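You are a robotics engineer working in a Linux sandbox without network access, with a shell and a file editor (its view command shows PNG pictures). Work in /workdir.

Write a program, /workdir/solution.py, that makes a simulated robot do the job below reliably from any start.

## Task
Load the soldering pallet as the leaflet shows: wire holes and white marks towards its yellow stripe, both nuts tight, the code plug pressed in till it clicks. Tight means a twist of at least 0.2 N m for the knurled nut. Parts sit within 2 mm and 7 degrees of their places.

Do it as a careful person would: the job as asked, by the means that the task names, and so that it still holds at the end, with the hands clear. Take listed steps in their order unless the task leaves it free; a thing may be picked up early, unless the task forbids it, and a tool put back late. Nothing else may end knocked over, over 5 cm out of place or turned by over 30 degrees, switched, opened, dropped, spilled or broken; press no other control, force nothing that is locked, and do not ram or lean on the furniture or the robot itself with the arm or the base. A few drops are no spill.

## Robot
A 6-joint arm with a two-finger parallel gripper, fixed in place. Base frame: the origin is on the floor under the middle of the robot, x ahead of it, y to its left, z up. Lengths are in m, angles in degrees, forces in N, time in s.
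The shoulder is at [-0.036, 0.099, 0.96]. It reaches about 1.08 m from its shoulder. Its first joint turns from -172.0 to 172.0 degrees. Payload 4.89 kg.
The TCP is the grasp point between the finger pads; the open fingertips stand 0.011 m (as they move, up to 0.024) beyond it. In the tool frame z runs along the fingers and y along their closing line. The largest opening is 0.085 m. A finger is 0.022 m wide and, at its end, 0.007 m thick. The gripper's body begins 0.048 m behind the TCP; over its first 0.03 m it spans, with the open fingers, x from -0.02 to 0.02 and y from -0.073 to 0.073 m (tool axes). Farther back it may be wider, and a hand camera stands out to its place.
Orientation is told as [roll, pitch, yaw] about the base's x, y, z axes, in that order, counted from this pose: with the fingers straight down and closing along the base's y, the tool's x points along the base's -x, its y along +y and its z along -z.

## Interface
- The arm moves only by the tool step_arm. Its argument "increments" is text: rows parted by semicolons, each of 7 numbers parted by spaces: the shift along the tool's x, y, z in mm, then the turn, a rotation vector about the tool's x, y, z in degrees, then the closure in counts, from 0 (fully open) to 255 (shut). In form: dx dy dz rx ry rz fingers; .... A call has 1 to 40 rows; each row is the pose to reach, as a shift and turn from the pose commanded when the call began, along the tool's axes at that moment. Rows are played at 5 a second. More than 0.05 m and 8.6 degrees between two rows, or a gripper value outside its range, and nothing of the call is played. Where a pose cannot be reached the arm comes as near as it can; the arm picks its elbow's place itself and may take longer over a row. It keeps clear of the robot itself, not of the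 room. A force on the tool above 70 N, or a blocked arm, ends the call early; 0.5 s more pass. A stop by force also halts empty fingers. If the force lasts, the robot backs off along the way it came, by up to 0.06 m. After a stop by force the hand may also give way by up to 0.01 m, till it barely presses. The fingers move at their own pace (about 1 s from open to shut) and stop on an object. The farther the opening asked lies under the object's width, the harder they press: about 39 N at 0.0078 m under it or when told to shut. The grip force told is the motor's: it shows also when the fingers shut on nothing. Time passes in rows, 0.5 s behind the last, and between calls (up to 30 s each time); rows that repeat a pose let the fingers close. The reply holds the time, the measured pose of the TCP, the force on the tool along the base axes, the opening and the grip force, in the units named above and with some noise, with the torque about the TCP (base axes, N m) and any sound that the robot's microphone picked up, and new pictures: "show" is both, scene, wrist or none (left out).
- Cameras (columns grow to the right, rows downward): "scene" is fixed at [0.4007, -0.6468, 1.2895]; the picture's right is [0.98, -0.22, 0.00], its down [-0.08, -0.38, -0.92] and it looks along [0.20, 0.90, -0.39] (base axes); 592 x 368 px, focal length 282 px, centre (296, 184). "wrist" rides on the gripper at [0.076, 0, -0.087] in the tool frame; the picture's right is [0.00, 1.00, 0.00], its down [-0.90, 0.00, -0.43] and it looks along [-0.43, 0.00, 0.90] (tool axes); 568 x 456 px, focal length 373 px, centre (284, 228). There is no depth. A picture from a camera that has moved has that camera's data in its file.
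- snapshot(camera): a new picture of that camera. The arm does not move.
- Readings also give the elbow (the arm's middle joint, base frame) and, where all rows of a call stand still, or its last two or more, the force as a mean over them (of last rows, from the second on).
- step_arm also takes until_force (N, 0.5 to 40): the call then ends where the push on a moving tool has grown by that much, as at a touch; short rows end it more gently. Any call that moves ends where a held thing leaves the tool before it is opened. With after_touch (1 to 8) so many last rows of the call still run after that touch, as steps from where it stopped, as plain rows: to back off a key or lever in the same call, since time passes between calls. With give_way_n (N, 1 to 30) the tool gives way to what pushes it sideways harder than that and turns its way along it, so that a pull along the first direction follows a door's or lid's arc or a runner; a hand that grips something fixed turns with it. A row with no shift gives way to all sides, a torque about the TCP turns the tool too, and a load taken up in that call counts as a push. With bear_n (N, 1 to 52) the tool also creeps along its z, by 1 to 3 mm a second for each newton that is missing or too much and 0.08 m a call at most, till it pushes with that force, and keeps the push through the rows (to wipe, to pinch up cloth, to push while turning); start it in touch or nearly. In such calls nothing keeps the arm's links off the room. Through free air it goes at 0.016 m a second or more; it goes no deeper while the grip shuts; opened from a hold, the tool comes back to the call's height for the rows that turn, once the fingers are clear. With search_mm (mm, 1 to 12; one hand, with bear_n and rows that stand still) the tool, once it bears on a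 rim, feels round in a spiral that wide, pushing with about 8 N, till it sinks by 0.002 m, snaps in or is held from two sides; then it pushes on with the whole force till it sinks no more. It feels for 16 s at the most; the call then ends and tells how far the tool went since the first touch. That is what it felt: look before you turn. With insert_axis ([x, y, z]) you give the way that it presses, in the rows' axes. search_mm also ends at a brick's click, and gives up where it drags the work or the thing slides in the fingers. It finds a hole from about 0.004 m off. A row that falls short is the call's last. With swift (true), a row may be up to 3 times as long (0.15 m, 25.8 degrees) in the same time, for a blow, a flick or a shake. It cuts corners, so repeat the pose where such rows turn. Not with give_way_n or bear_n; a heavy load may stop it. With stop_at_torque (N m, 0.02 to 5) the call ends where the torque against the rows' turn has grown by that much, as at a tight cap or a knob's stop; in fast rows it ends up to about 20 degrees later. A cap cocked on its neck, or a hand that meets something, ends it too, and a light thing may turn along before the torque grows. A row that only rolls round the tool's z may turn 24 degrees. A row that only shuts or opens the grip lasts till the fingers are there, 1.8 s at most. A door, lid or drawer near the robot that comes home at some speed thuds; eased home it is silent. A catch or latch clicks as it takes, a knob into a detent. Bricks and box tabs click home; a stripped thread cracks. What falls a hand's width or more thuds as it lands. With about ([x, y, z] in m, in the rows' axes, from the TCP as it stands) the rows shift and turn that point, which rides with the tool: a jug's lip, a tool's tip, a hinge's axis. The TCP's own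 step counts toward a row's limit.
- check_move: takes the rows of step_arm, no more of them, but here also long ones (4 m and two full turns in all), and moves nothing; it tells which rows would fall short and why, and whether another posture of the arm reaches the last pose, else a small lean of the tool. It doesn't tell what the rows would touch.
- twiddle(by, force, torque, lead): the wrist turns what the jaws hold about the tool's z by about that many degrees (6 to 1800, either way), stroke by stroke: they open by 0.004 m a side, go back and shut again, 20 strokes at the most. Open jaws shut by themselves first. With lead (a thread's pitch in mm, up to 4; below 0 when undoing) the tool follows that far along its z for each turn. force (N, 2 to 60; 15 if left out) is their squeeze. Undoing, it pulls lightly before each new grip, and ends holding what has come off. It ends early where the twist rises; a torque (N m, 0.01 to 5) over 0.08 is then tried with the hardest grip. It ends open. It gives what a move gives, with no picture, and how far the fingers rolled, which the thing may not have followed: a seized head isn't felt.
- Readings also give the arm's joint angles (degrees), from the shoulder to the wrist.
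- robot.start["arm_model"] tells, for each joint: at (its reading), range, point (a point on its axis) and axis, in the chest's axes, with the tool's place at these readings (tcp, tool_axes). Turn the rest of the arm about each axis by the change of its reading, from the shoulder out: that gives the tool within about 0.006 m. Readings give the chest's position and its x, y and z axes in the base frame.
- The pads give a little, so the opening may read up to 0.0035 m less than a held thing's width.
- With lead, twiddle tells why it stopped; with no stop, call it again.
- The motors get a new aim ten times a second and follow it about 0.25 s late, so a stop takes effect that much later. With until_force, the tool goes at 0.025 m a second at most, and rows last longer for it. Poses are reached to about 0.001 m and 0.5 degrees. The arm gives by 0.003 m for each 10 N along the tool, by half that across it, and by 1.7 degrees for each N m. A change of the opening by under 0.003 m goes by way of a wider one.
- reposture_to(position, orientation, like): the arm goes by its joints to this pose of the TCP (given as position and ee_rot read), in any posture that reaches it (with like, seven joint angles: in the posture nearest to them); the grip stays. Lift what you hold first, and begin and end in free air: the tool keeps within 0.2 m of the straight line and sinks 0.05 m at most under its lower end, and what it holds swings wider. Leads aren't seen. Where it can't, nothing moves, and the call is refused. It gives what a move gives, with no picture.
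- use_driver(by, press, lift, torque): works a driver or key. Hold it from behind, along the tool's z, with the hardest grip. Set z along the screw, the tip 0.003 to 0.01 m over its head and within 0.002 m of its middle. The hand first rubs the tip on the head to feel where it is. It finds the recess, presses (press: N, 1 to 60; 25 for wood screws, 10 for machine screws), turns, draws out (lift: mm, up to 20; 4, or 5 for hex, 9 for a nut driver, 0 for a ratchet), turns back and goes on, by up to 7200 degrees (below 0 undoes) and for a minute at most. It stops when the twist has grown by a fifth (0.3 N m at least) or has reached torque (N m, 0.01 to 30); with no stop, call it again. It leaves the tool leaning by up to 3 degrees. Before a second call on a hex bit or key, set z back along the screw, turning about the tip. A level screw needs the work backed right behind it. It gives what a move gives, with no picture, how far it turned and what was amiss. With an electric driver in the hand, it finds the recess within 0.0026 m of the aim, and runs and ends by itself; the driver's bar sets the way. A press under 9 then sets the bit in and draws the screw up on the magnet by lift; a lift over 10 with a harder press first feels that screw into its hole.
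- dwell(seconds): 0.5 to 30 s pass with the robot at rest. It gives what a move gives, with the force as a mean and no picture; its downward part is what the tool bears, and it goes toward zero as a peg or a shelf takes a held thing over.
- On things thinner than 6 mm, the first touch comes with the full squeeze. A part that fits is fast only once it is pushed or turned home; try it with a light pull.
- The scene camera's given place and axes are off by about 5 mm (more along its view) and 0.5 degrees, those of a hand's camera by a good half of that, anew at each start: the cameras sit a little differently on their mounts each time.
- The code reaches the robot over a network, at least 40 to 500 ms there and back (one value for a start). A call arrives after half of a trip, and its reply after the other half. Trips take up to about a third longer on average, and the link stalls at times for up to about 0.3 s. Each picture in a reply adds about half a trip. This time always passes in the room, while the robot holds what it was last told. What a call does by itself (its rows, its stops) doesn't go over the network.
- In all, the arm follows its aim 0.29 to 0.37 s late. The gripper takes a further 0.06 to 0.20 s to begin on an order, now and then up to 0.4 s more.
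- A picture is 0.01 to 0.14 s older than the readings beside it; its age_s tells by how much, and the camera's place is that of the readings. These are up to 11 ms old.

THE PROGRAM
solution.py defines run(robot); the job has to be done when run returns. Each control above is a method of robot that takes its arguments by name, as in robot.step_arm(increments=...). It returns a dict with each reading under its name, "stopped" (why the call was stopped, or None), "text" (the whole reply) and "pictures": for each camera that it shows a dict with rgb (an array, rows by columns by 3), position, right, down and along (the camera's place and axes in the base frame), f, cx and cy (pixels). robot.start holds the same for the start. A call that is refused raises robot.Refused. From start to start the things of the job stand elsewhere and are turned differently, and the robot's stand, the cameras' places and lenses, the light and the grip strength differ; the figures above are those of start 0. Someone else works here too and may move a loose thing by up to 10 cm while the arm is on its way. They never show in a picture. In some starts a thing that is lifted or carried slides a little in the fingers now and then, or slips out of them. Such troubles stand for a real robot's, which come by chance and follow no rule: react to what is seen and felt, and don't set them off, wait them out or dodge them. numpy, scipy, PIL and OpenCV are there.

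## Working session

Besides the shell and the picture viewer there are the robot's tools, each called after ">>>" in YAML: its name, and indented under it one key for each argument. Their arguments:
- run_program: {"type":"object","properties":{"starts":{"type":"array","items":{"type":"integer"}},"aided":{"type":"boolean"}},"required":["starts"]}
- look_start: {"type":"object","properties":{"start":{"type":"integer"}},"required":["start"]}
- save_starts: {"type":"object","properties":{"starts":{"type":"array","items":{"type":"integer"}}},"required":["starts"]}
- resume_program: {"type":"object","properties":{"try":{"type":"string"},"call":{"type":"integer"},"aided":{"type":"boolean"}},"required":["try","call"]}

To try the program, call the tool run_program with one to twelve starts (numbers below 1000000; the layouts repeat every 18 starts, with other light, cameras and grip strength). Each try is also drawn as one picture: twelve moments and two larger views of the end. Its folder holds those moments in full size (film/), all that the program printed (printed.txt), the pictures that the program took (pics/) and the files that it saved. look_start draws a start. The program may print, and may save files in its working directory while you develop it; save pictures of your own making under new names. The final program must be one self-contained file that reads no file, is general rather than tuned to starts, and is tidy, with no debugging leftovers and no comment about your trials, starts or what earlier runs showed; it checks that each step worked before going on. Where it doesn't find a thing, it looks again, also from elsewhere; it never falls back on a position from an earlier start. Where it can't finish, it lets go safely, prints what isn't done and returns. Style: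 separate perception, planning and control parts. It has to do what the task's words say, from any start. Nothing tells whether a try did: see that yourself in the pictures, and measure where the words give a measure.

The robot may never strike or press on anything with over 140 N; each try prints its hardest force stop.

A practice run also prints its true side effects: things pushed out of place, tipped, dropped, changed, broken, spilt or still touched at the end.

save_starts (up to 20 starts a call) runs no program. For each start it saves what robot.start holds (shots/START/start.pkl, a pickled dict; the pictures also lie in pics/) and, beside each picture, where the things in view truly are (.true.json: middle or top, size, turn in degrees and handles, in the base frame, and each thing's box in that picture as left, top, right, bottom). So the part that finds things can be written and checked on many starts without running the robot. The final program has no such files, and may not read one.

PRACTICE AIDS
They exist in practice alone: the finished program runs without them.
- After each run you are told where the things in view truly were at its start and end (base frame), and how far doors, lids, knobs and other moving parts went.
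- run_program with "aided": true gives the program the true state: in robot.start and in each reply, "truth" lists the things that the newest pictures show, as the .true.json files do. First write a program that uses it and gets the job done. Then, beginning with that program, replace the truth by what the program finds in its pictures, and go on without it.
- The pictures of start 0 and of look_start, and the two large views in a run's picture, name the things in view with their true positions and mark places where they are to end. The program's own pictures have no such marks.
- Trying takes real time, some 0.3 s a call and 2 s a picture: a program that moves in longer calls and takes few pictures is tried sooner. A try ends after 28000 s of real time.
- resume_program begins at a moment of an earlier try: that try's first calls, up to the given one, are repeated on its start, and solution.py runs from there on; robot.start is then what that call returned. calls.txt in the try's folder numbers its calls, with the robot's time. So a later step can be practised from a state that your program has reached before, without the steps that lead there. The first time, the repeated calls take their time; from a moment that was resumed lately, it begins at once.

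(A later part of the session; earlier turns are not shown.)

>>> run_program:
  starts: [4,1,0,15,17,6,12,9,14]
  aided: true

```text
start 4: the program ran to its end; ended at 2622 s after 721 calls; force stops 0; side effects: none; picture: runs/013_start4/film.png
truly, at the start (base frame, m): screw terminal middle [0.412, 0.706, 0.751], turned -56.0 degrees; cube relay middle [0.696, 0.609, 0.751], turned -73.0 degrees; relay board middle [0.51, 0.553, 0.754], turned -88.0 degrees; screw terminal middle [0.741, 0.533, 0.751], turned -153.0 degrees; cube relay middle [0.427, 0.401, 0.751], turned 144.0 degrees; relay board middle [0.512, 0.473, 0.754], turned 92.0 degrees; screw terminal middle [0.431, 0.567, 0.751], turned 162.0 degrees; cube relay middle [0.424, 0.515, 0.751], turned 54.0 degrees; relay board middle [0.515, 0.393, 0.754], turned -88.0 degrees; clamp bar middle [0.581, 0.238, 0.761], turned 0.0 degrees; knurled nut middle [0.745, 0.183, 0.746], turned 115.0 degrees; knurled nut middle [0.522, 0.28, 0.746], turned -34.0 degrees; code plug middle [0.467, 0.289, 0.757], turned -156.0 degrees; small board rest middle [0.512, 0.473, 0.746], turned -88.0 degrees
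truly, at the end (base frame, m): screw terminal middle [0.601, 0.508, 0.765], turned -93.0 degrees; cube relay middle [0.629, 0.362, 0.765], turned -93.0 degrees; relay board middle [0.615, 0.363, 0.772], turned -93.0 degrees; screw terminal middle [0.597, 0.435, 0.765], turned -93.0 degrees; cube relay middle [0.637, 0.506, 0.765], turned -93.0 degrees; relay board middle [0.622, 0.506, 0.772], turned -93.0 degrees; screw terminal middle [0.594, 0.364, 0.765], turned -93.0 degrees; cube relay middle [0.634, 0.433, 0.765], turned -93.0 degrees; relay board middle [0.619, 0.434, 0.772], turned -93.0 degrees; clamp bar middle [0.614, 0.434, 0.78], turned 87.0 degrees; knurled nut middle [0.606, 0.311, 0.79], turned 158.0 degrees; code plug middle [0.467, 0.289, 0.757], turned -156.0 degrees; clamp parts block middle [0.575, 0.21, 0.747], turned -90.0 degrees; soldering pallet middle [0.618, 0.435, 0.766], turned -93.0 degrees; small board rest middle [0.512, 0.473, 0.746], turned -88.0 degrees; leaflet middle [0.871, 0.439, 0.873], turned -90.0 degrees
truly, parts that move: blue mailer left inner wall turns from 90 (shut) to 0 (open) degrees: 0 at the start, 0 to 0 on the way, 0 at the end; blue mailer left wall top turns from 90 (shut) to 0 (open) degrees: 0 at the start, 0 to 0 on the way, 0 at the end; blue mailer left outer wall turns from 90 (shut) to 0 (open) degrees: -0 at the start, -0 to -0 on the way, -0 at the end; blue mailer left back ear turns from 90 (shut) to 0 (open) degrees: 0 at the start, 0 to 0 on the way, 0 at the end; blue mailer left lid wing turns from 90 (shut) to 0 (open) degrees: 0 at the start, 0 to 0 on the way, 0 at the end; blue mailer left front ear turns from 90 (shut) to 0 (open) degrees: -0 at the start, -0 to -0 on the way, -0 at the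 end; blue mailer back wall turns from 90 (shut) to 0 (open) degrees: -0 at the start, -0 to -0 on the way, -0 at the end; blue mailer front wall turns from 90 (shut) to 0 (open) degrees: 0 at the start, 0 to 0 on the way, 0 at the end
701 Setback: the fingers didn't close on the knurled nut as they should.
1254 Setback: the nut doesn't get tight.
1532 Setback: the nut doesn't get tight.
1834 Setback: the nut doesn't get tight.
2112 Setback: the nut doesn't get tight.
2390 Setback: the nut doesn't get tight.
2419 Setback: the pallet wasn't found.
2448 Setback: the pallet wasn't found.
2478 Setback: the pallet wasn't found.
2508 Setback: the pallet wasn't found.
2538 Setback: the pallet wasn't found.
2567 Setback: the pallet wasn't found.
2569 Not done: a code plug is not in its place; a nut is not tight; a nut is not tight.
2622 cpu 120 s, 238 views, 203 MB

start 1: the program ran to its end; ended at 2109 s after 658 calls; force stops 0; side effects: none; picture: runs/013_start1/film.png
truly, at the start (base frame, m): screw terminal middle [0.611, 0.674, 0.756], turned -49.0 degrees; cube relay middle [0.784, 0.582, 0.751], turned 4.0 degrees; relay board middle [0.617, 0.503, 0.754], turned -91.0 degrees; screw terminal middle [0.538, 0.502, 0.751], turned 144.0 degrees; cube relay middle [0.61, 0.593, 0.759], turned 107.0 degrees; relay board middle [0.616, 0.423, 0.754], turned 89.0 degrees; screw terminal middle [0.855, 0.317, 0.751], turned 11.0 degrees; cube relay middle [0.533, 0.312, 0.751], turned -10.0 degrees; relay board middle [0.615, 0.343, 0.754], turned -91.0 degrees; clamp bar middle [0.721, 0.077, 0.749], turned -8.0 degrees; knurled nut middle [0.553, 0.101, 0.751], turned 144.0 degrees; knurled nut middle [0.493, 0.289, 0.746], turned -96.0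 degrees; code plug middle [0.815, 0.266, 0.757], turned -131.0 degrees; blue mailer left front ear middle [0.55, -0.1, 0.741], turned to -0.0 degrees (shut 90.0, open 0.0); blue mailer front wall middle [0.549, -0.215, 0.741], turned to 0.0 degrees (shut 90.0, open 0.0); plug carton middle [0.542, 0.025, 0.748], turned -85.0 degrees
truly, at the end (base frame, m): cube relay middle [0.737, 0.457, 0.765], turned -92.0 degrees; relay board middle [0.716, 0.314, 0.772], turned -92.0 degrees; cube relay middle [0.731, 0.313, 0.765], turned -92.0 degrees; relay board middle [0.722, 0.457, 0.772], turned -92.0 degrees; cube relay middle [0.734, 0.384, 0.765], turned -92.0 degrees; relay board middle [0.719, 0.385, 0.772], turned -92.0 degrees; clamp bar middle [0.715, 0.385, 0.779], turned 88.0 degrees; knurled nut middle [0.709, 0.261, 0.79], turned 89.0 degrees; knurled nut middle [0.719, 0.509, 0.793], turned 157.0 degrees; code plug middle [0.815, 0.266, 0.757], turned -131.0 degrees; clamp parts block middle [0.675, 0.16, 0.747], turned -90.0 degrees; soldering pallet middle [0.719, 0.385, 0.766], turned -92.0 degrees; small board rest middle [0.616, 0.423, 0.746], turned -91.0 degrees; leaflet middle [0.99, 0.302, 0.873], turned -93.0 degrees; board case middle [0.805, 0.01, 0.748], turned -6.0 degrees; plug carton middle [0.542, 0.025, 0.748], turned -85.0 degrees
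truly, parts that move: blue mailer left front ear turns from 90 (shut) to 0 (open) degrees: -0 at the start, -0 to -0 on the way, -0 at the end; blue mailer front wall turns from 90 (shut) to 0 (open) degrees: 0 at the start, 0 to 0 on the way, 0 at the end; blue mailer left inner wall turns from 90 (shut) to 0 (open) degrees: 0 at the start, 0 to 0 on the way, 0 at the end; blue mailer left wall top turns from 90 (shut) to 0 (open) degrees: 0 at the start, 0 to 0 on the way, 0 at the end; blue mailer left back ear turns from 90 (shut) to 0 (open) degrees: 0 at the start, 0 to 0 on the way, 0 at the end; blue mailer left outer wall turns from 90 (shut) to 0 (open) degrees: -0 at the start, -0 to -0 on the way, -0 at the end
1340 Setback: the nut doesn't get tight.
1871 Setback: the nut doesn't get tight.
1901 Setback: the pallet wasn't found.
1932 Setback: the pallet wasn't found.
1967 Setback: the pallet wasn't found.
2000 Setback: the pallet wasn't found.
2036 Setback: the pallet wasn't found.
2071 Setback: the pallet wasn't found.
2073 Not done: a code plug is not in its place; a nut is not tight; a nut is not tight.
 recent call last):
  File "solution.py", line 2643, in run
    if _PROOF[0]: _proof(j)
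                  ~~~~~~^^^
  File "solution.py", line 2635, in _proof
    w.reach_nut(j.scene.loaded[place]); _nuts(w); a.set_opening(0); T=a.pose.copy(); t0=a.reply['wrist_torque'][2]
    ~~~~~~~~~~~^^^^^^^^^^^^^^^^^^^^^^^
  File "solution.py", line 2213, in reach_nut
    self.follow_pallet([self.view()])
    ~~~~~~~~~~~~~~~~~~^^^^^^^^^^^^^^^
  File "solution.py", line 2018, in follow_pallet
    raise Setback("the pallet is no longer where it was")
<run_path>.Setback: the pallet is no longer where it was

2109 cpu 111 s, 196 views, 202 MB

start 0: the program ran to its end; ended at 1554 s after 590 calls; force stops 0; side effects: none; picture: runs/013_start0/film.png
truly, at the start (base frame, m): screw terminal middle [0.525, 0.529, 0.751], turned 36.0 degrees; cube relay middle [0.417, 0.526, 0.751], turned -71.0 degrees; relay board middle [0.479, 0.461, 0.754], turned -87.0 degrees; screw terminal middle [0.744, 0.468, 0.751], turned 165.0 degrees; cube relay middle [0.418, 0.601, 0.751], turned -53.0 degrees; relay board middle [0.484, 0.381, 0.754], turned 93.0 degrees; screw terminal middle [0.722, 0.33, 0.751], turned -72.0 degrees; cube relay middle [0.719, 0.624, 0.751], turned 153.0 degrees; relay board middle [0.489, 0.293, 0.754], turned -86.0 degrees; clamp bar middle [0.565, 0.188, 0.761], turned 5.0 degrees; knurled nut middle [0.502, 0.399, 0.761], turned -146.0 degrees; knurled nut middle [0.47, 0.238, 0.746], turned 103.0 degrees; code plug middle [0.532, 0.037, 0.757], turned 43.0 degrees; small board rest middle [0.484, 0.381, 0.746], turned -87.0 degrees; flat parts block middle [0.555, 0.607, 0.744], turned -90.0 degrees; soldering pallet middle [0.625, 0.385, 0.766], turned -90.0 degrees
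truly, at the end (base frame, m): cube relay middle [0.64, 0.385, 0.765], turned -90.0 degrees; relay board middle [0.625, 0.385, 0.772], turned -89.0 degrees; screw terminal middle [0.604, 0.314, 0.765], turned -90.0 degrees; cube relay middle [0.64, 0.457, 0.765], turned -90.0 degrees; relay board middle [0.625, 0.313, 0.772], turned -90.0 degrees; screw terminal middle [0.604, 0.457, 0.765], turned -90.0 degrees; cube relay middle [0.64, 0.314, 0.765], turned -90.0 degrees; relay board middle [0.625, 0.457, 0.772], turned -90.0 degrees; clamp bar middle [0.62, 0.386, 0.779], turned 90.0 degrees; knurled nut middle [0.62, 0.261, 0.791], turned 148.0 degrees; code plug middle [0.663, 0.263, 0.766], turned 27.0 degrees; clamp parts block middle [0.561, 0.159, 0.747], turned -85.0 degrees; soldering pallet middle [0.625, 0.385, 0.766], turned -90.0 degrees; small board rest middle [0.484, 0.381, 0.746], turned -87.0 degrees; board case middle [0.705, 0.01, 0.748], turned -6.0 degrees; leaflet middle [0.887, 0.423, 0.873], turned -93.0 degrees
truly, parts that move: blue mailer left inner wall turns from 90 (shut) to 0 (open) degrees: 0 at the start, 0 to 0 on the way, 0 at the end; blue mailer left wall top turns from 90 (shut) to 0 (open) degrees: 0 at the start, 0 to 0 on the way, 0 at the end; blue mailer left outer wall turns from 90 (shut) to 0 (open) degrees: -0 at the start, -0 to -0 on the way, -0 at the end; blue mailer left front ear turns from 90 (shut) to 0 (open) degrees: -0 at the start, -0 to -0 on the way, -0 at the end; blue mailer left back ear turns from 90 (shut) to 0 (open) degrees: 0 at the start, 0 to 0 on the way, 0 at the end; blue mailer left lid wing turns from 90 (shut) to 0 (open) degrees: 0 at the start, 0 to 0 on the way, 0 at the end; blue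 mailer back wall turns from 90 (shut) to 0 (open) degrees: -0 at the start, -0 to -0 on the way, -0 at the end
1499 The pallet is loaded.
1554 cpu 98 s, 160 views, 203 MB

start 15: the program ran to its end; ended at 2366 s after 941 calls; force stops 0; side effects: none; picture: runs/013_start15/film.png
truly, at the start (base frame, m): relay board middle [0.534, 0.417, 0.754], turned -80.0 degrees; relay board middle [0.548, 0.339, 0.754], turned 100.0 degrees; cube relay middle [0.777, 0.29, 0.751], turned -75.0 degrees; relay board middle [0.568, 0.217, 0.752], turned 101.0 degrees; clamp bar middle [0.666, 0.122, 0.761], turned -6.0 degrees; code plug middle [0.791, 0.195, 0.757], turned -26.0 degrees; plug carton middle [0.492, -0.025, 0.748], turned -85.0 degrees; clamp parts block middle [0.657, 0.094, 0.747], turned -96.0 degrees; blue mailer left inner wall middle [0.585, -0.077, 0.741], turned to 0.0 degrees (shut 90.0, open 0.0); small board rest middle [0.548, 0.339, 0.746], turned -80.0 degrees; blue mailer left wall top middle [0.585, -0.109, 0.741], turned to 0.0 degrees (shut 90.0, open 0.0); soldering pallet middle [0.675, 0.335, 0.766], turned -90.0 degrees; blue mailer left front ear middle [0.5, -0.15, 0.741], turned to -0.0 degrees (shut 90.0, open 0.0); blue mailer left outer wall middle [0.585, -0.142, 0.741], turned to -0.0 degrees (shut 90.0, open 0.0); board case middle [0.755, -0.04, 0.748], turned -6.0 degrees
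truly, at the end (base frame, m): screw terminal middle [0.649, 0.335, 0.765], turned -92.0 degrees; cube relay middle [0.685, 0.335, 0.765], turned -92.0 degrees; relay board middle [0.671, 0.335, 0.772], turned -92.0 degrees; cube relay middle [0.688, 0.406, 0.765], turned -92.0 degrees; relay board middle [0.673, 0.407, 0.772], turned -92.0 degrees; screw terminal middle [0.652, 0.408, 0.765], turned -92.0 degrees; relay board middle [0.668, 0.263, 0.772], turned -92.0 degrees; clamp bar middle [0.666, 0.335, 0.779], turned 88.0 degrees; knurled nut middle [0.661, 0.211, 0.79], turned -107.0 degrees; knurled nut middle [0.67, 0.459, 0.793], turned -77.0 degrees; code plug middle [0.791, 0.195, 0.757], turned -26.0 degrees; soldering pallet middle [0.67, 0.335, 0.766], turned -92.0 degrees; flat parts block middle [0.606, 0.571, 0.744], turned -91.0 degrees; small board rest middle [0.548, 0.339, 0.746], turned -80.0 degrees; leaflet middle [0.938, 0.387, 0.873], turned -86.0 degrees; clamp parts block middle [0.657, 0.094, 0.747], turned -96.0 degrees
truly, parts that move: blue mailer left inner wall turns from 90 (shut) to 0 (open) degrees: 0 at the start, 0 to 0 on the way, 0 at the end; blue mailer left wall top turns from 90 (shut) to 0 (open) degrees: 0 at the start, 0 to 0 on the way, 0 at the end; blue mailer left front ear turns from 90 (shut) to 0 (open) degrees: -0 at the start, -0 to -0 on the way, -0 at the end; blue mailer left outer wall turns from 90 (shut) to 0 (open) degrees: -0 at the start, -0 to -0 on the way, -0 at the end; blue mailer left back ear turns from 90 (shut) to 0 (open) degrees: 0 at the start, 0 to 0 on the way, 0 at the end; blue mailer left lid wing turns from 90 (shut) to 0 (open) degrees: 0 at the start, 0 to 0 on the way, 0 at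 the end; blue mailer back wall turns from 90 (shut) to 0 (open) degrees: -0 at the start, -0 to -0 on the way, -0 at the end; blue mailer front wall turns from 90 (shut) to 0 (open) degrees: 0 at the start, 0 to 0 on the way, 0 at the end
587 Setback: the fingers didn't close on the board as they should.
645 Setback: the fingers didn't close on the board as they should.
813 Setback: the board has slipped out of the fingers.
885 Setback: the board is not where it was thought to be.
924 Setback: the board is not where it was thought to be.
1004 Setback: the board is not where it was thought to be.
1348 Setback: the knurled nut is not where it was thought to be.
1381 Setback: the knurled nut is not where it was thought to be.
1414 Setback: the knurled nut is not where it was thought to be.
1862 Setback: the nut doesn't get tight.
2178 Setback: the nut doesn't get tight.
2208 Setback: the pallet wasn't found.
2238 Setback: the pallet wasn't found.
2268 Setback: the pallet wasn't found.
2298 Setback: the pallet wasn't found.
2329 Setback: the pallet wasn't found.
2360 Setback: the pallet wasn't found.
2362 Not done: a code plug is not in its place; a nut is not tight; a nut is not tight.
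 recent call last):
  File "solution.py", line 2643, in run
    if _PROOF[0]: _proof(j)
                  ~~~~~~^^^
  File "solution.py", line 2635, in _proof
    w.reach_nut(j.scene.loaded[place]); _nuts(w); a.set_opening(0); T=a.pose.copy(); t0=a.reply['wrist_torque'][2]
    ~~~~~~~~~~~^^^^^^^^^^^^^^^^^^^^^^^
  File "solution.py", line 2213, in reach_nut
    self.follow_pallet([self.view()])
    ~~~~~~~~~~~~~~~~~~^^^^^^^^^^^^^^^
  File "solution.py", line 2018, in follow_pallet
    raise Setback("the pallet is no longer where it was")
<run_path>.Setback: the pallet is no longer where it was

2366 cpu 201 s, 315 views, 234 MB

start 17: the program ran to its end; ended at 1745 s after 629 calls; force stops 0; side effects: none; picture: runs/013_start17/film.png
truly, at the start (base frame, m): screw terminal middle [0.516, 0.583, 0.751], turned 88.0 degrees; cube relay middle [0.708, 0.593, 0.748], turned -12.0 degrees; relay board middle [0.601, 0.511, 0.754], turned -95.0 degrees; screw terminal middle [0.523, 0.665, 0.751], turned -17.0 degrees; cube relay middle [0.764, 0.644, 0.748], turned -176.0 degrees; relay board middle [0.594, 0.431, 0.754], turned 85.0 degrees; screw terminal middle [0.84, 0.42, 0.751], turned 12.0 degrees; cube relay middle [0.819, 0.584, 0.751], turned -1.0 degrees; relay board middle [0.587, 0.352, 0.754], turned -95.0 degrees; clamp bar middle [0.567, 0.123, 0.761], turned -87.0 degrees; knurled nut middle [0.595, 0.317, 0.749], turned -173.0 degrees; knurled nut middle [0.516, 0.409, 0.746], turned 71.0 degrees; code plug middle [0.728, 0.049, 0.757], turned 94.0 degrees; plug carton middle [0.542, 0.075, 0.748], turned -85.0 degrees; blue mailer left inner wall middle [0.635, 0.023, 0.741], turned to 0.0 degrees (shut 90.0, open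 0.0); blue mailer left wall top middle [0.635, -0.009, 0.741], turned to 0.0 degrees (shut 90.0, open 0.0)
truly, at the end (base frame, m): screw terminal middle [0.702, 0.432, 0.765], turned -90.0 degrees; cube relay middle [0.738, 0.432, 0.765], turned -90.0 degrees; relay board middle [0.723, 0.431, 0.772], turned -90.0 degrees; screw terminal middle [0.702, 0.504, 0.765], turned -90.0 degrees; cube relay middle [0.738, 0.504, 0.765], turned -90.0 degrees; relay board middle [0.723, 0.503, 0.772], turned -90.0 degrees; screw terminal middle [0.702, 0.36, 0.765], turned -90.0 degrees; cube relay middle [0.738, 0.36, 0.765], turned -90.0 degrees; relay board middle [0.722, 0.36, 0.772], turned -90.0 degrees; clamp bar middle [0.718, 0.431, 0.779], turned 90.0 degrees; knurled nut middle [0.717, 0.308, 0.791], turned -12.0 degrees; knurled nut middle [0.718, 0.556, 0.792], turned 38.0 degrees; code plug middle [0.76, 0.309, 0.766], turned 77.0 degrees; clamp parts block middle [0.674, 0.218, 0.747], turned -93.0 degrees; soldering pallet middle [0.722, 0.432, 0.766], turned -90.0 degrees; small board rest middle [0.594, 0.431, 0.746], turned -95.0 degrees
truly, parts that move: blue mailer left inner wall turns from 90 (shut) to 0 (open) degrees: 0 at the start, 0 to 0 on the way, -0 at the end; blue mailer left wall top turns from 90 (shut) to 0 (open) degrees: 0 at the start, 0 to 0 on the way, 0 at the end; blue mailer left back ear turns from 90 (shut) to 0 (open) degrees: -0 at the start, -0 to -0 on the way, -0 at the end
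1698 The pallet is loaded.
1744 cpu 119 s, 174 views, 203 MB

start 6: the program ran to its end; ended at 1520 s after 604 calls; force stops 0; side effects: none; picture: runs/013_start6/film.png
truly, at the start (base frame, m): screw terminal middle [0.371, 0.651, 0.751], turned -97.0 degrees; cube relay middle [0.485, 0.481, 0.751], turned -42.0 degrees; relay board middle [0.417, 0.514, 0.754], turned -93.0 degrees; screw terminal middle [0.486, 0.528, 0.751], turned 76.0 degrees; cube relay middle [0.483, 0.574, 0.751], turned -177.0 degrees; relay board middle [0.414, 0.434, 0.754], turned 87.0 degrees; relay board middle [0.41, 0.354, 0.754], turned -93.0 degrees; clamp bar middle [0.412, 0.117, 0.76], turned 115.0 degrees; code plug middle [0.544, 0.111, 0.757], turned -125.0 degrees; red board tray middle [-0.115, 0.78, 0.766], turned 0.0 degrees; small board rest middle [0.414, 0.434, 0.746], turned -93.0 degrees
truly, at the end (base frame, m): cube relay middle [0.59, 0.435, 0.765], turned -90.0 degrees; relay board middle [0.575, 0.435, 0.772], turned -90.0 degrees; screw terminal middle [0.554, 0.507, 0.765], turned -90.0 degrees; relay board middle [0.575, 0.507, 0.772], turned -90.0 degrees; screw terminal middle [0.554, 0.435, 0.765], turned -90.0 degrees; cube relay middle [0.59, 0.507, 0.765], turned -90.0 degrees; relay board middle [0.575, 0.363, 0.772], turned -90.0 degrees; clamp bar middle [0.57, 0.435, 0.779], turned -90.0 degrees; knurled nut middle [0.571, 0.559, 0.794], turned -129.0 degrees; knurled nut middle [0.514, 0.445, 0.754], turned 81.0 degrees; code plug middle [0.544, 0.111, 0.757], turned -125.0 degrees; soldering pallet middle [0.575, 0.435, 0.766], turned -90.0 degrees; flat parts block middle [0.5, 0.663, 0.744], turned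 -90.0 degrees; small board rest middle [0.414, 0.434, 0.746], turned -93.0 degrees; leaflet middle [0.848, 0.381, 0.873], turned -92.0 degrees; clamp parts block middle [0.525, 0.21, 0.747], turned -90.0 degrees
truly, parts that move: blue mailer left inner wall turns from 90 (shut) to 0 (open) degrees: 0 at the start, 0 to 0 on the way, 0 at the end; blue mailer left wall top turns from 90 (shut) to 0 (open) degrees: -0 at the start, -0 to -0 on the way, -0 at the end; blue mailer left outer wall turns from 90 (shut) to 0 (open) degrees: -0 at the start, -0 to -0 on the way, -0 at the end; blue mailer left front ear turns from 90 (shut) to 0 (open) degrees: -0 at the start, -0 to -0 on the way, -0 at the end; blue mailer left back ear turns from 90 (shut) to 0 (open) degrees: -0 at the start, -0 to -0 on the way, 0 at the end; blue mailer left lid wing turns from 90 (shut) to 0 (open) degrees: 0 at the start, 0 to 0 on the way, 0 at the end; blue mailer back wall turns from 90 (shut) to 0 (open) degrees: -0 at the start, -0 to -0 on the way, 0 at the end; blue mailer front wall turns from 90 (shut) to 0 (open) degrees: 0 at the start, 0 to 0 on the way, 0 at the end
874 Setback: the knurled nut has slipped out of the fingers.
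927 Setback: the knurled nut is not where it was thought to be.
1137 Setback: the knurled nut is not where it was thought to be.
1179 Setback: the knurled nut is not where it was thought to be.
1218 Setback: the knurled nut is not where it was thought to be.
1261 Setback: the knurled nut is not where it was thought to be.
1393 Setback: the knurled nut is not where it was thought to be.
1436 Setback: the knurled nut is not where it was thought to be.
1480 Setback: the knurled nut is not where it was thought to be.
1484 Not done: a knurled nut is not in its place; a code plug is not in its place; a nut is not tight.
1520 cpu 112 s, 203 views, 206 MB

start 12: the program ran to its end; ended at 1859 s after 611 calls; force stops 0; side effects: none; picture: runs/013_start12/film.png
truly, at the start (base frame, m): relay board middle [0.425, 0.375, 0.754], turned -89.0 degrees; relay board middle [0.426, 0.295, 0.754], turned 91.0 degrees; relay board middle [0.426, 0.215, 0.754], turned -89.0 degrees; clamp bar middle [0.444, 0.221, 0.761], turned -84.0 degrees; knurled nut middle [0.399, -0.042, 0.762], turned 26.0 degrees; knurled nut middle [0.464, 0.001, 0.746], turned 144.0 degrees; code plug middle [0.495, 0.17, 0.757], turned 143.0 degrees; clamp parts block middle [0.518, 0.071, 0.747], turned -89.0 degrees; soldering pallet middle [0.575, 0.285, 0.766], turned -90.0 degrees; leaflet middle [0.783, 0.251, 0.873], turned -91.0 degrees; small board rest middle [0.426, 0.295, 0.746], turned -89.0 degrees; board case middle [0.655, -0.09, 0.748], turned -6.0 degrees; plug carton middle [0.387, -0.073, 0.748], turned -77.0 degrees; blue mailer left inner wall middle [0.485, -0.127, 0.741], turned to 0.0 degrees (shut 90.0, open 0.0); blue mailer left wall top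 middle [0.485, -0.159, 0.741], turned to 0.0 degrees (shut 90.0, open 0.0); blue mailer left outer wall middle [0.485, -0.192, 0.741], turned to -0.0 degrees (shut 90.0, open 0.0)
truly, at the end (base frame, m): relay board middle [0.573, 0.357, 0.772], turned -92.0 degrees; relay board middle [0.569, 0.213, 0.772], turned -92.0 degrees; screw terminal middle [0.548, 0.214, 0.765], turned -92.0 degrees; cube relay middle [0.584, 0.213, 0.765], turned -92.0 degrees; relay board middle [0.571, 0.285, 0.772], turned -92.0 degrees; clamp bar middle [0.567, 0.285, 0.779], turned -92.0 degrees; knurled nut middle [0.562, 0.161, 0.79], turned -73.0 degrees; code plug middle [0.495, 0.17, 0.757], turned 143.0 degrees; clamp parts block middle [0.518, 0.071, 0.747], turned -89.0 degrees; soldering pallet middle [0.571, 0.285, 0.766], turned -92.0 degrees; small board rest middle [0.426, 0.295, 0.746], turned -89.0 degrees; leaflet middle [0.786, 0.353, 0.873], turned -98.0 degrees; board case middle [0.655, -0.09, 0.748], turned -6.0 degrees; plug carton middle [0.387, -0.073, 0.748], turned -77.0 degrees; blue mailer left inner wall middle [0.485, -0.127, 0.741], turned to 0.0 degrees (shut 90.0, open 0.0); blue mailer left wall top middle [0.485, -0.159, 0.741], turned to 0.0 degrees (shut 90.0, open 0.0)
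truly, parts that move: blue mailer left inner wall turns from 90 (shut) to 0 (open) degrees: 0 at the start, 0 to 0 on the way, 0 at the end; blue mailer left wall top turns from 90 (shut) to 0 (open) degrees: 0 at the start, 0 to 0 on the way, 0 at the end; blue mailer left outer wall turns from 90 (shut) to 0 (open) degrees: -0 at the start, -0 to -0 on the way, -0 at the end; blue mailer left front ear turns from 90 (shut) to 0 (open) degrees: -0 at the start, -0 to -0 on the way, -0 at the end; blue mailer left back ear turns from 90 (shut) to 0 (open) degrees: 0 at the start, 0 to 0 on the way, 0 at the end; blue mailer left lid wing turns from 90 (shut) to 0 (open) degrees: 0 at the start, 0 to 0 on the way, 0 at the end; blue mailer back wall turns from 90 (shut) to 0 (open) degrees: -0 at the start, -0 to -0 on the way, -0 at the end; blue mailer front wall turns from 90 (shut) to 0 (open) degrees: 0 at the start, 0 to 0 on the way, 0 at the end
1335 Setback: the nut doesn't get tight.
1630 Setback: the nut doesn't get tight.
1661 Setback: the pallet wasn't found.
1693 Setback: the pallet wasn't found.
1725 Setback: the pallet wasn't found.
1757 Setback: the pallet wasn't found.
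1790 Setback: the pallet wasn't found.
1822 Setback: the pallet wasn't found.
1825 Not done: a code plug is not in its place; a nut is not tight; a nut is not tight.
 recent call last):
  File "solution.py", line 2643, in run
    if _PROOF[0]: _proof(j)
                  ~~~~~~^^^
  File "solution.py", line 2635, in _proof
    w.reach_nut(j.scene.loaded[place]); _nuts(w); a.set_opening(0); T=a.pose.copy(); t0=a.reply['wrist_torque'][2]
    ~~~~~~~~~~~^^^^^^^^^^^^^^^^^^^^^^^
  File "solution.py", line 2213, in reach_nut
    self.follow_pallet([self.view()])
    ~~~~~~~~~~~~~~~~~~^^^^^^^^^^^^^^^
  File "solution.py", line 2018, in follow_pallet
    raise Setback("the pallet is no longer where it was")
<run_path>.Setback: the pallet is no longer where it was

1859 cpu 108 s, 198 views, 235 MB

start 9: the program ran to its end; ended at 1708 s after 717 calls; force stops 0; side effects: none; picture: runs/013_start9/film.png
truly, at the start (base frame, m): relay board middle [0.455, 0.503, 0.754], turned -88.0 degrees; relay board middle [0.458, 0.423, 0.754], turned 92.0 degrees; relay board middle [0.461, 0.343, 0.754], turned -88.0 degrees; clamp bar middle [0.454, 0.353, 0.761], turned -107.0 degrees; knurled nut middle [0.539, 0.119, 0.746], turned 131.0 degrees; knurled nut middle [0.636, 0.076, 0.749], turned 119.0 degrees; blue mailer left back ear middle [0.57, -0.05, 0.741], turned to 0.0 degrees (shut 90.0, open 0.0); board case middle [0.652, 0.031, 0.748], turned -15.0 degrees; blue mailer left wall top middle [0.485, -0.009, 0.741], turned to 0.0 degrees (shut 90.0, open 0.0); blue mailer left inner wall middle [0.485, 0.023, 0.741], turned to 0.0 degrees (shut 90.0, open 0.0); blue mailer left outer wall middle [0.485, -0.042, 0.741], turned to -0.0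 degrees (shut 90.0, open 0.0); blue mailer left lid wing middle [0.656, -0.061, 0.741], turned to 0.0 degrees (shut 90.0, open 0.0); blue mailer back wall middle [0.571, -0.165, 0.741], turned to -0.0 degrees (shut 90.0, open 0.0); blue mailer left front ear middle [0.4, -0.05, 0.741], turned to -0.0 degrees (shut 90.0, open 0.0); blue mailer middle [0.485, -0.165, 0.741], turned -90.0 degrees; blue mailer lid middle [0.655, -0.165, 0.741], turned to -0.0 degrees (shut 90.0, open 0.0)
truly, at the end (base frame, m): screw terminal middle [0.554, 0.508, 0.765], turned -90.0 degrees; cube relay middle [0.589, 0.436, 0.765], turned -90.0 degrees; relay board middle [0.575, 0.508, 0.772], turned -90.0 degrees; cube relay middle [0.589, 0.364, 0.765], turned -90.0 degrees; relay board middle [0.575, 0.436, 0.772], turned -90.0 degrees; screw terminal middle [0.554, 0.436, 0.765], turned -90.0 degrees; cube relay middle [0.59, 0.508, 0.765], turned -90.0 degrees; relay board middle [0.574, 0.364, 0.772], turned -90.0 degrees; clamp bar middle [0.57, 0.436, 0.779], turned -90.0 degrees; knurled nut middle [0.569, 0.312, 0.791], turned -17.0 degrees; code plug middle [0.612, 0.314, 0.766], turned 152.0 degrees; clamp parts block middle [0.556, 0.201, 0.747], turned -88.0 degrees; soldering pallet middle [0.575, 0.436, 0.766], turned -90.0 degrees; small board rest middle [0.458, 0.423, 0.746], turned -88.0 degrees; leaflet middle [0.819, 0.43, 0.873], turned -89.0 degrees; board case middle [0.652, 0.031, 0.748], turned -15.0 degrees
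truly, parts that move: blue mailer left back ear turns from 90 (shut) to 0 (open) degrees: 0 at the start, 0 to 0 on the way, 0 at the end; blue mailer left wall top turns from 90 (shut) to 0 (open) degrees: 0 at the start, 0 to 0 on the way, 0 at the end; blue mailer left inner wall turns from 90 (shut) to 0 (open) degrees: 0 at the start, 0 to 0 on the way, 0 at the end; blue mailer left outer wall turns from 90 (shut) to 0 (open) degrees: -0 at the start, -0 to -0 on the way, -0 at the end; blue mailer left lid wing turns from 90 (shut) to 0 (open) degrees: 0 at the start, 0 to 0 on the way, 0 at the end; blue mailer back wall turns from 90 (shut) to 0 (open) degrees: -0 at the start, -0 to -0 on the way, -0 at the end; blue mailer left front ear turns from 90 (shut) to 0 (open) degrees: -0 at the start, -0 to -0 on the way, -0 at the end; blue mailer lid turns from 90 (shut) to 0 (open) degrees: -0 at the start, -0 to -0 on the way, -0 at the end
829 Setback: there is no free way for the arm.
930 Setback: the knurled nut didn't come free.
1019 Setback: there was nothing to set the part down on.
1654 The pallet is loaded.
1708 cpu 110 s, 195 views, 202 MB

start 14: the program ran to its end; ended at 2240 s after 698 calls; force stops 0; side effects: none; picture: runs/013_start14/film.png
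truly, at the start (base frame, m): screw terminal middle [0.496, 0.504, 0.746], turned -103.0 degrees; cube relay middle [0.734, 0.457, 0.751], turned -4.0 degrees; relay board middle [0.55, 0.377, 0.754], turned -90.0 degrees; screw terminal middle [0.725, 0.514, 0.746], turned -47.0 degrees; cube relay middle [0.467, 0.532, 0.751], turned -173.0 degrees; relay board middle [0.55, 0.297, 0.754], turned 90.0 degrees; screw terminal middle [0.494, 0.545, 0.746], turned -69.0 degrees; cube relay middle [0.468, 0.41, 0.751], turned 58.0 degrees; relay board middle [0.551, 0.217, 0.754], turned -90.0 degrees; clamp bar middle [0.727, -0.007, 0.746], turned -1.0 degrees; code plug middle [0.464, 0.195, 0.757], turned 28.0 degrees; red board tray middle [-0.015, 0.63, 0.766], turned 0.0 degrees
truly, at the end (base frame, m): relay board middle [0.67, 0.285, 0.772], turned -92.0 degrees; cube relay middle [0.682, 0.213, 0.765], turned -92.0 degrees; relay board middle [0.673, 0.357, 0.772], turned -92.0 degrees; cube relay middle [0.685, 0.284, 0.765], turned -92.0 degrees; relay board middle [0.667, 0.214, 0.772], turned -92.0 degrees; clamp bar middle [0.665, 0.285, 0.78], turned 88.0 degrees; knurled nut middle [0.66, 0.161, 0.79], turned -73.0 degrees; clamp parts block middle [0.612, 0.074, 0.747], turned -88.0 degrees; soldering pallet middle [0.67, 0.285, 0.766], turned -92.0 degrees; small board rest middle [0.55, 0.297, 0.746], turned -90.0 degrees; leaflet middle [0.895, 0.236, 0.873], turned -92.0 degrees; board case middle [0.755, -0.09, 0.748], turned -6.0 degrees; plug carton middle [0.492, -0.075, 0.748], turned -85.0 degrees; blue mailer left inner wall middle [0.585, -0.127, 0.741], turned to 0.0 degrees (shut 90.0, open 0.0); blue mailer left wall top middle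 [0.585, -0.159, 0.741], turned to 0.0 degrees (shut 90.0, open 0.0); flat parts block middle [0.61, 0.506, 0.744], turned -88.0 degrees
truly, parts that move: blue mailer left inner wall turns from 90 (shut) to 0 (open) degrees: 0 at the start, 0 to 0 on the way, 0 at the end; blue mailer left wall top turns from 90 (shut) to 0 (open) degrees: 0 at the start, 0 to 0 on the way, 0 at the end; blue mailer left outer wall turns from 90 (shut) to 0 (open) degrees: -0 at the start, -0 to -0 on the way, -0 at the end; blue mailer left front ear turns from 90 (shut) to 0 (open) degrees: -0 at the start, -0 to -0 on the way, -0 at the end; blue mailer left back ear turns from 90 (shut) to 0 (open) degrees: 0 at the start, 0 to 0 on the way, 0 at the end; blue mailer left lid wing turns from 90 (shut) to 0 (open) degrees: 0 at the start, 0 to 0 on the way, 0 at the end; blue mailer back wall turns from 90 (shut) to 0 (open) degrees: -0 at the start, -0 to -0 on the way, -0 at the end; blue mailer lid turns from 90 (shut) to 0 (open) degrees: -0 at the start, -0 to -0 on the way, -0 at the end
1439 Setback: the nut doesn't get tight.
1724 Setback: the nut doesn't get tight.
2003 Setback: the nut doesn't get tight.
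2032 Setback: the pallet wasn't found.
2063 Setback: the pallet wasn't found.
2094 Setback: the pallet wasn't found.
2125 Setback: the pallet wasn't found.
2156 Setback: the pallet wasn't found.
2188 Setback: the pallet wasn't found.
2190 Not done: a code plug is not in its place; a nut is not tight; a nut is not tight.
2240 cpu 126 s, 218 views, 204 MB
```

```bash
cd /workdir && ls runs | tail -12 && grep -n -A200 "identify knurled nut" runs/013_start0/log.txt | cut -c1-260 | head -120
```

```text
012_start5
012_start7
012_start9
013_start0
013_start1
013_start12
013_start14
013_start15
013_start17
013_start4
013_start6
013_start9
90:   589 identify knurled nut v[76, 77, 78] lead 0.33 e0.80 a0.84 at (-122.8 14.7 20.4) tilt 0  true:(-0.1 0.4 -0.6) tilt 0/0 yaw -146.0/74.2
91-   589  pick A0  c0.1 w26 tip(-0.6 0.0 4.1) tilt 7>8 play 7/7
92-   609  lifted gap 25.8 grip 27
93-   613  in hand v80 e0.75 a0.86 moved (-0.1 0.1 0.6) [-0.0 0.0 0.0] gap 25.8  true:(0.4 -0.4 -1.3) tilt 1/0 yaw -92.0/119.7
94-   620   touch set_down  F[0.5, 0.1, 0.1] gap 25.8 short 7.0 
95-   621  let go  F[1.2, 0.8, -0.2] gap 25.8
96-   638 identify board v[81, 82, 83] lead 0.19 e0.94 a0.84 at (-141.1 -3.7 13.4) tilt 0  true:(-0.3 -0.0 -0.6) tilt 0/0 yaw 93.0/93.4
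97-   638  pick D  c1.0 w46 tip(0.0 0.0 -4.3) tilt 0>0 play 7/4
98-   662  lifted gap 46.0 grip 30
99-   670  in hand v85 e0.95 a0.84 moved (-0.0 0.2 -0.4) [0.3 -0.1 -0.0] gap 46.0  true:(-0.2 -0.0 -0.4) tilt 1/0 yaw -90.0/-90.1
100-   673  in hand v86 e0.96 a0.84 moved (0.1 -0.0 -0.1) [0.1 0.1 0.0] gap 46.0  true:(0.4 0.4 -0.4) tilt 0/0 yaw -90.0/-90.1
101-   676  over off(0.1 -0.9 12.7) [-0.0 0.1 -0.1] F[-0.1, -1.1, 0.2] gap 46.0
102-   680   touch touch_down off(-0.2 -0.0 -0.2) [0.1 0.1 -0.1] F[0.3, -0.7, 0.4] gap 46.0 short 2.9 
103-   680  let go off(-0.2 -0.0 -0.2) [0.1 0.1 -0.1] F[0.3, -0.7, 0.4] gap 46.0
104-   684  in place board v[87] e0.97 a0.86 w0.98 (-0.1 -0.3 -0.0) [-0.0 0.0 -0.2]  true:(-0.2 -0.3 -0.2) tilt 0/0 yaw -90.0/-90.0
105-   697   pallet moved (-0.4 0.1 -0.0) [0.0 -0.0 0.0]
106-   697  in place board v[88, 89, 90] e0.91 a0.80 w0.98 (-0.0 0.2 -0.0) [0.2 -0.0 0.4]  true:(-0.2 0.1 -0.2) tilt 0/0 yaw -89.0/-90.0
107-   697  in place board v[88, 89, 90] e0.90 a0.82 w0.98 (0.3 -0.3 -0.1) [0.0 -0.1 -0.3]  true:(-0.1 0.1 -0.2) tilt 0/0 yaw -90.0/-90.0
108-   697  in place board v[88, 89, 90] e0.91 a0.79 w0.98 (0.3 -0.2 -0.0) [0.2 0.0 -0.0]  true:(0.8 0.1 -0.2) tilt 0/0 yaw -90.0/-90.0
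109-   712 identify clamp bar v[91, 92, 93] lead 0.31 e0.93 a0.64 at (-60.5 -197.7 20.7) tilt 0  true:(-0.7 -0.6 -0.3) tilt 0/0 yaw 5.0/-175.4
110-   712  pick D  c1.6 w18 tip(0.0 0.0 6.2) tilt 0>0 play 7/4
111-   736  lifted gap 18.2 grip 28
112-   740  in hand v95 e0.97 a0.20 moved (0.1 0.2 0.4) [0.1 -0.5 -0.0] gap 18.2  true:(-0.2 -0.5 -0.3) tilt 1/1 yaw 90.0/-90.1
113-   743  in hand v96 e1.00 a0.59 moved (0.0 0.0 -0.3) [0.0 -0.1 0.0] gap 18.2  true:(-0.1 -0.4 0.1) tilt 0/0 yaw 90.0/-90.1
114-   746  over off(-0.2 0.5 19.6) [-0.1 -0.2 -0.1] F[0.3, -0.7, -2.3] gap 18.2
115-   749   touch touch_down off(-0.0 0.7 15.7) [-0.1 0.1 -0.0] F[-0.6, -0.6, -0.6] gap 18.2 short 18.7 
116-   752   bear (10,) off(0.1 -0.1 -0.6) [-0.0 -0.2 -0.1] F[0.7, 0.0, -1.4] gap 18.2 stopped in row the tool went since the first touch: [-0.0008, 0.0, -0.0079]
117-   752   eased off(0.1 -0.1 -0.6) [-0.0 -0.2 -0.1] F[0.7, 0.0, -1.4] gap 18.2
118-   752  let go off(0.1 -0.1 -0.6) [-0.0 -0.2 -0.1] F[0.7, 0.0, -1.4] gap 18.2
119-   757  in place clamp bar v[97] e0.88 a0.97 w0.81 (1.0 0.0 -0.0) [-0.0 0.0 -0.0]  true:(-0.2 -0.9 -0.4) tilt 0/0 yaw 90.0/-90.0
120-   769   pallet moved (0.5 0.0 0.0) [-0.0 -0.0 0.0]
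121-   769  in place clamp bar v[98, 99, 100] e0.79 a0.59 w0.88 (-1.4 -0.3 0.3) [-1.3 -0.1 -0.1]  true:(-0.1 -1.4 -0.4) tilt 0/0 yaw 90.0/-89.9
122:   784 identify knurled nut v[101, 102, 103] lead 0.22 e0.82 a0.76 at (-155.2 -147.0 6.8) tilt 180  true:(-0.3 -0.3 0.8) tilt 180/180 yaw 103.0/-170.8
123-   784  pick A95  c11.2 w26 tip(-6.1 0.0 3.6) tilt 45>40 play 7/7
124-   807  lifted gap 25.9 grip 34
125-   814  in hand v105 e0.79 a0.76 moved (0.1 0.1 -0.1) [0.0 -0.0 -0.0] gap 25.9  true:(-0.5 -0.5 0.5) tilt 95/95 yaw -81.0/2.3
126-   821   touch set_down  F[-0.9, 0.4, 0.3] gap 25.9 short 7.9 
127-   822  let go  F[0.3, 0.7, -0.9] gap 25.9
128:   843 identify knurled nut v[106, 107, 108] lead 0.31 e0.83 a0.82 at (-21.8 -324.0 12.9) tilt 90  true:(0.1 -0.3 -0.1) tilt 90/90 yaw -89.0/91.7
129-   843  pick A20  c1.4 w26 tip(5.6 0.0 10.7) tilt 22>48 play 7/7
130-   860  lifted gap 25.6 grip 30
131-   864  in hand v110 e0.73 a0.68 moved (-0.1 0.1 -0.1) [-0.0 0.0 -0.0] gap 25.6  true:(0.0 0.2 -0.8) tilt 20/20 yaw -83.0/89.6
132-   872   touch set_down  F[0.4, -0.4, 0.7] gap 25.6 short 8.1 
133-   873  let go  F[0.3, 1.3, 0.8] gap 25.6
134:   891 identify knurled nut v[111, 112, 113] lead 0.35 e0.80 a0.73 at (-19.8 -332.7 6.0) tilt 0  true:(0.1 -0.1 0.0) tilt 0/0 yaw -82.0/53.1
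135-   891  pick D  c0.2 w26 tip(-0.0 0.0 4.6) tilt 0>0 play 7/4
136-   908  lifted gap 25.5 grip 30
137-   915  in hand v115 e0.79 a0.94 moved (0.0 0.1 0.4) [0.0 -0.0 -0.0] gap 25.5  true:(-0.5 -0.1 -0.6) tilt 0/1 yaw 111.0/-179.8
138-   918  in hand v116 e0.78 a0.94 moved (0.0 0.1 -0.0) [0.0 -0.0 -0.0] gap 25.5  true:(-0.4 -0.3 -0.7) tilt 0/1 yaw 111.0/-179.8
139-   922  over off(-0.8 -0.2 10.4) [-0.2 0.1 0.1] F[-0.3, -0.7, 0.7] gap 25.5
140-   922    truth [('bar', 0.386, 0.773, 90.0, 0), ('nut', 0.51, 0.796, 111.0, 0)]
141-   924   weigh -0.7 roll -148 off(-0.8 -0.1 10.4) [-0.2 0.1 0.1] F[-0.8, -0.3, -0.5] gap 25.5
142-   926   touch touch_down off(-0.6 -0.1 5.3) [-0.2 0.1 0.1] F[-0.1, -0.5, -1.8] gap 25.5 short 8.3 
143-   937   weigh -5.5 roll 164 off(-0.4 0.1 4.3) [-0.4 -0.2 47.9] F[0.4, -0.1, -6.6] gap 25.5
144-   938   started True
145-   938    truth [('bar', 0.386, 0.773, 90.0, 0), ('nut', 0.509, 0.79, 157.0, 0)]
146-   938  let go off(-0.4 0.1 5.1) [-0.3 -0.1 48.0] F[-1.5, -0.1, -0.8] gap 25.5
147-  1004   twiddle 1596 z 76.0 roll 154  F[0.3, 0.1, -0.1] gap 38.6 None fingers rolled: 890.0 | strokes: 6
148-  1004    truth [('bar', 0.386, 0.773, 90.0, 0), ('nut', 0.509, 0.787, -15.0, 0)]
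149-  1008  in place knurled nut v[120] e0.74 a0.64 w0.96 (-0.5 -0.4 0.0) [-0.0 -0.0 -16.5]  true:(-0.3 -0.4 -3.1) tilt 0/0 yaw -15.0/-89.9
150:  1022 identify knurled nut v[121, 122, 123] lead 0.39 e0.84 a0.93 at (110.1 -1.2 5.9) tilt 0  true:(-0.0 0.5 -0.1) tilt 0/0 yaw -92.0/-28.9
151-  1022  pick D  c0.2 w26 tip(-0.0 0.0 4.6) tilt 0>0 play 7/4
152-  1044  lifted gap 25.8 grip 34
153-  1049  in hand v125 e0.83 a0.92 moved (0.0 0.1 0.2) [0.0 0.0 -0.0] gap 25.8  true:(0.2 0.4 -0.7) tilt 1/0 yaw 36.0/149.8
154-  1049   pallet e0.50 [125]
155-  1049   pallet moved (-0.5 0.8 0.0) [-0.0 -0.0 -0.1]
156-  1052  in hand v126 e0.85 a0.95 moved (0.0 0.0 -0.0) [-0.0 -0.0 -0.0] gap 25.8  true:(-0.4 0.1 -1.2) tilt 1/0 yaw 36.0/149.8
157-  1056  over off(0.6 0.6 10.9) [-0.4 0.3 -0.2] F[1.1, 0.7, -0.9] gap 25.8
158-  1056    truth [('bar', 0.386, 0.773, 90.0, 0), ('nut', 0.261, 0.796, 36.0, 1), ('nut', 0.509, 0.787, -15.0, 0)]
159-  1058   weigh -0.6 roll -138 off(0.5 0.5 10.9) [-0.4 0.3 -0.2] F[-0.9, 0.3, -0.5] gap 25.8
160-  1061   touch touch_down off(0.1 -0.3 5.0) [-0.3 0.4 -0.2] F[-0.3, 0.1, 0.1] gap 25.8 short 8.1 
161-  1072   weigh -6.0 roll 167 off(-0.1 -0.4 4.1) [-0.6 -0.2 55.9] F[0.4, 0.7, -6.4] gap 25.2
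162-  1073   started True
163-  1073    truth [('bar', 0.386, 0.773, 90.0, 0), ('nut', 0.261, 0.79, 98.0, 0), ('nut', 0.509, 0.787, -15.0, 0)]
164-  1073  let go off(-0.1 -0.4 5.2) [-0.6 -0.3 55.9] F[-1.4, -0.2, -1.0] gap 25.2
165-  1138   twiddle 1604 z 74.7 roll 146  F[1.1, 0.2, 0.3] gap 38.4 None fingers rolled: 880.0 | strokes: 6
166-  1138    truth [('bar', 0.386, 0.773, 90.0, 0), ('nut', 0.261, 0.787, -60.0, 0), ('nut', 0.509, 0.787, -15.0, 0)]
167-  1142  in place knurled nut v[130] e0.71 a0.90 w0.96 (0.6 -0.7 -0.0) [0.0 0.0 9.6]  true:(0.6 0.2 -3.0) tilt 0/0 yaw -60.0/-90.0
168-  1159   pallet moved (-0.1 -0.7 0.0) [-0.0 -0.0 0.0]
169-  1159  in place knurled nut v[131, 132, 133] e0.96 a0.83 w0.58 (-0.5 -0.1 2.7) [-0.2 0.9 1.6]  true:(0.0 0.2 -3.0) tilt 0/0 yaw -60.0/-90.0
170-  1159  in place knurled nut v[131, 132, 133] e0.91 a0.83 w0.58 (-0.4 0.1 2.0) [0.0 0.4 -0.6]  true:(-0.0 0.2 -3.1) tilt 0/0 yaw -15.0/-90.0
171-  1223   twiddle 715 z 73.3 roll -11  F[0.0, -0.1, 0.0] gap 38.5 None fingers rolled: 715.0 | strokes: 6
172-  1223    truth [('bar', 0.386, 0.773, 90.0, 0), ('nut', 0.261, 0.785, -53.0, 0), ('nut', 0.509, 0.787, -15.0, 0)]
173-  1281   twiddle 720 z 71.6 roll 60  F[-0.1, -1.1, -0.5] gap 39.5 the twist at the wrist rose to the torque asked fo fingers rolled: 525.0 | strokes: 5
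174-  1281    truth [('bar', 0.386, 0.772, 90.0, 1), ('nut', 0.261, 0.784, 148.0, 0), ('nut', 0.509, 0.787, -15.0, 0)]
175-  1368   twiddle 720 z 69.9 roll 124  F[0.2, 0.8, -0.5] gap 38.1 the twist at the wrist rose to the torque asked fo fingers rolled: 660.0 | strokes: 8
176-  1368    truth [('bar', 0.386, 0.772, 90.0, 0), ('nut', 0.509, 0.785, -17.0, 0)]
177-  1403   twiddle 720 z 71.4 roll -59  F[-0.4, 0.0, -0.5] gap 38.7 the twist at the wrist rose to the torque asked fo fingers rolled: 1.0 | strokes: 2
178-  1403    truth [('bar', 0.386, 0.772, 90.0, 0), ('nut', 0.261, 0.784, 148.0, 0), ('nut', 0.509, 0.785, -18.0, 0)]
179-  1420  in place knurled nut v[142, 143, 144] e0.94 a0.85 w0.58 (-0.2 0.0 -0.8) [-0.3 0.6 -10.0]  true:(-0.1 0.3 -0.0) tilt 0/0 yaw 148.0/-90.0
180-  1420  in place knurled nut v[142, 143, 144] e0.92 a0.84 w0.58 (-0.0 -0.1 0.3) [-0.3 0.4 -3.0]  true:(-0.0 0.3 -1.1) tilt 0/0 yaw -18.0/-90.0
181-  1435 identify code plug v[145, 146, 147] lead 0.35 e0.77 a0.79 at (-93.3 -348.3 16.5) tilt 0  true:(-0.4 -0.0 -0.5) tilt 0/0 yaw 43.0/41.1
182-  1435  pick D  c0.3 w15 tip(-0.0 0.0 17.1) tilt 0>0 play 7/4
183-  1458  lifted gap 14.7 grip 27
184-  1461  in hand v149 e0.65 a0.26 moved (-0.0 0.0 0.7) [0.0 0.0 0.0] gap 14.7  true:(-0.3 0.3 -1.5) tilt 1/0 yaw 27.0/-29.6
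185-  1465  in hand v150 e0.59 a0.35 moved (-0.0 0.0 -0.1) [0.0 -0.0 0.0] gap 14.7  true:(0.8 0.2 -1.5) tilt 1/0 yaw 27.0/-29.6
186-  1469  over off(-0.1 -0.3 14.5) [0.1 -0.0 -0.1] F[-0.5, 0.6, 0.0] gap 14.7
187-  1471   touch touch_down off(0.3 0.4 7.8) [0.1 -0.0 -0.1] F[-1.2, -1.4, -0.3] gap 14.7 short 10.8 
188-  1473   bear (8,) off(0.4 0.4 5.4) [-0.0 -0.2 -0.1] F[-1.3, -1.7, 5.7] gap 14.7 None 
189-  1475   bear (12,) off(0.2 0.5 1.7) [0.1 -0.0 -0.1] F[-2.8, -1.9, 8.5] gap 14.7 None 
190-  1476   KEY heard snap
191-  1476   bear (16,) off(0.2 0.6 -0.4) [0.1 -0.0 -0.1] F[-4.5, -0.1, 14.6] gap 14.7 None heard: snap
192-  1479   eased off(0.3 0.5 -0.3) [-0.0 -0.2 -0.2] F[0.9, -2.7, 1.7] gap 14.7
193-  1479  let go off(0.3 0.5 -0.3) [-0.0 -0.2 -0.2] F[0.9, -2.7, 1.7] gap 14.7
194-  1497  in place code plug v[151, 152, 153] e0.94 a0.92 w0.68 (-0.0 0.8 0.3) [1.5 0.0 14.5]  true:(-0.2 0.2 -0.8) tilt 0/0 yaw 27.0/-90.0
195-  1499 !! The pallet is loaded.
196-  1516    truth [('bar', 0.386, 0.772, 90.0, 0), ('nut', 0.509, 0.785, -17.0, 0)]
197-  1525   STOP stopped in row 15: the torque grew by the amount asked; the commanded pose is now the measured one [0.3, 0.8, 0.5]
198-  1525    proof turned 6.5 torque -0.03>0.01 grip 38 stopped in row 15: the torque grew by the amount asked; the commanded pose is now the measured one
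199-  1526    truth [('bar', 0.386, 0.772, 90.0, 0), ('nut', 0.509, 0.785, -18.0, 0)]
200-  1542    truth [('bar', 0.386, 0.772, 90.0, 0), ('nut', 0.261, 0.784, 148.0, 0), ('nut', 0.509, 0.785, -18.0, 0)]
201-  1550   STOP stopped in row 13: the torque grew by the amount asked; the commanded pose is now the measured one [1.1, 0.1, -0.7]
202-  1550    proof turned 5.8 torque -0.05>-0.14 grip 38 stopped in row 13: the torque grew by the amount asked; the commanded pose is now the measured one
203-  1551    truth [('bar', 0.386, 0.772, 90.0, 0), ('nut', 0.261, 0.784, 148.0, 0), ('nut', 0.509, 0.785, -18.0, 0)]
204-  1554 !! cpu 98 s, 160 views, 203 MB
```

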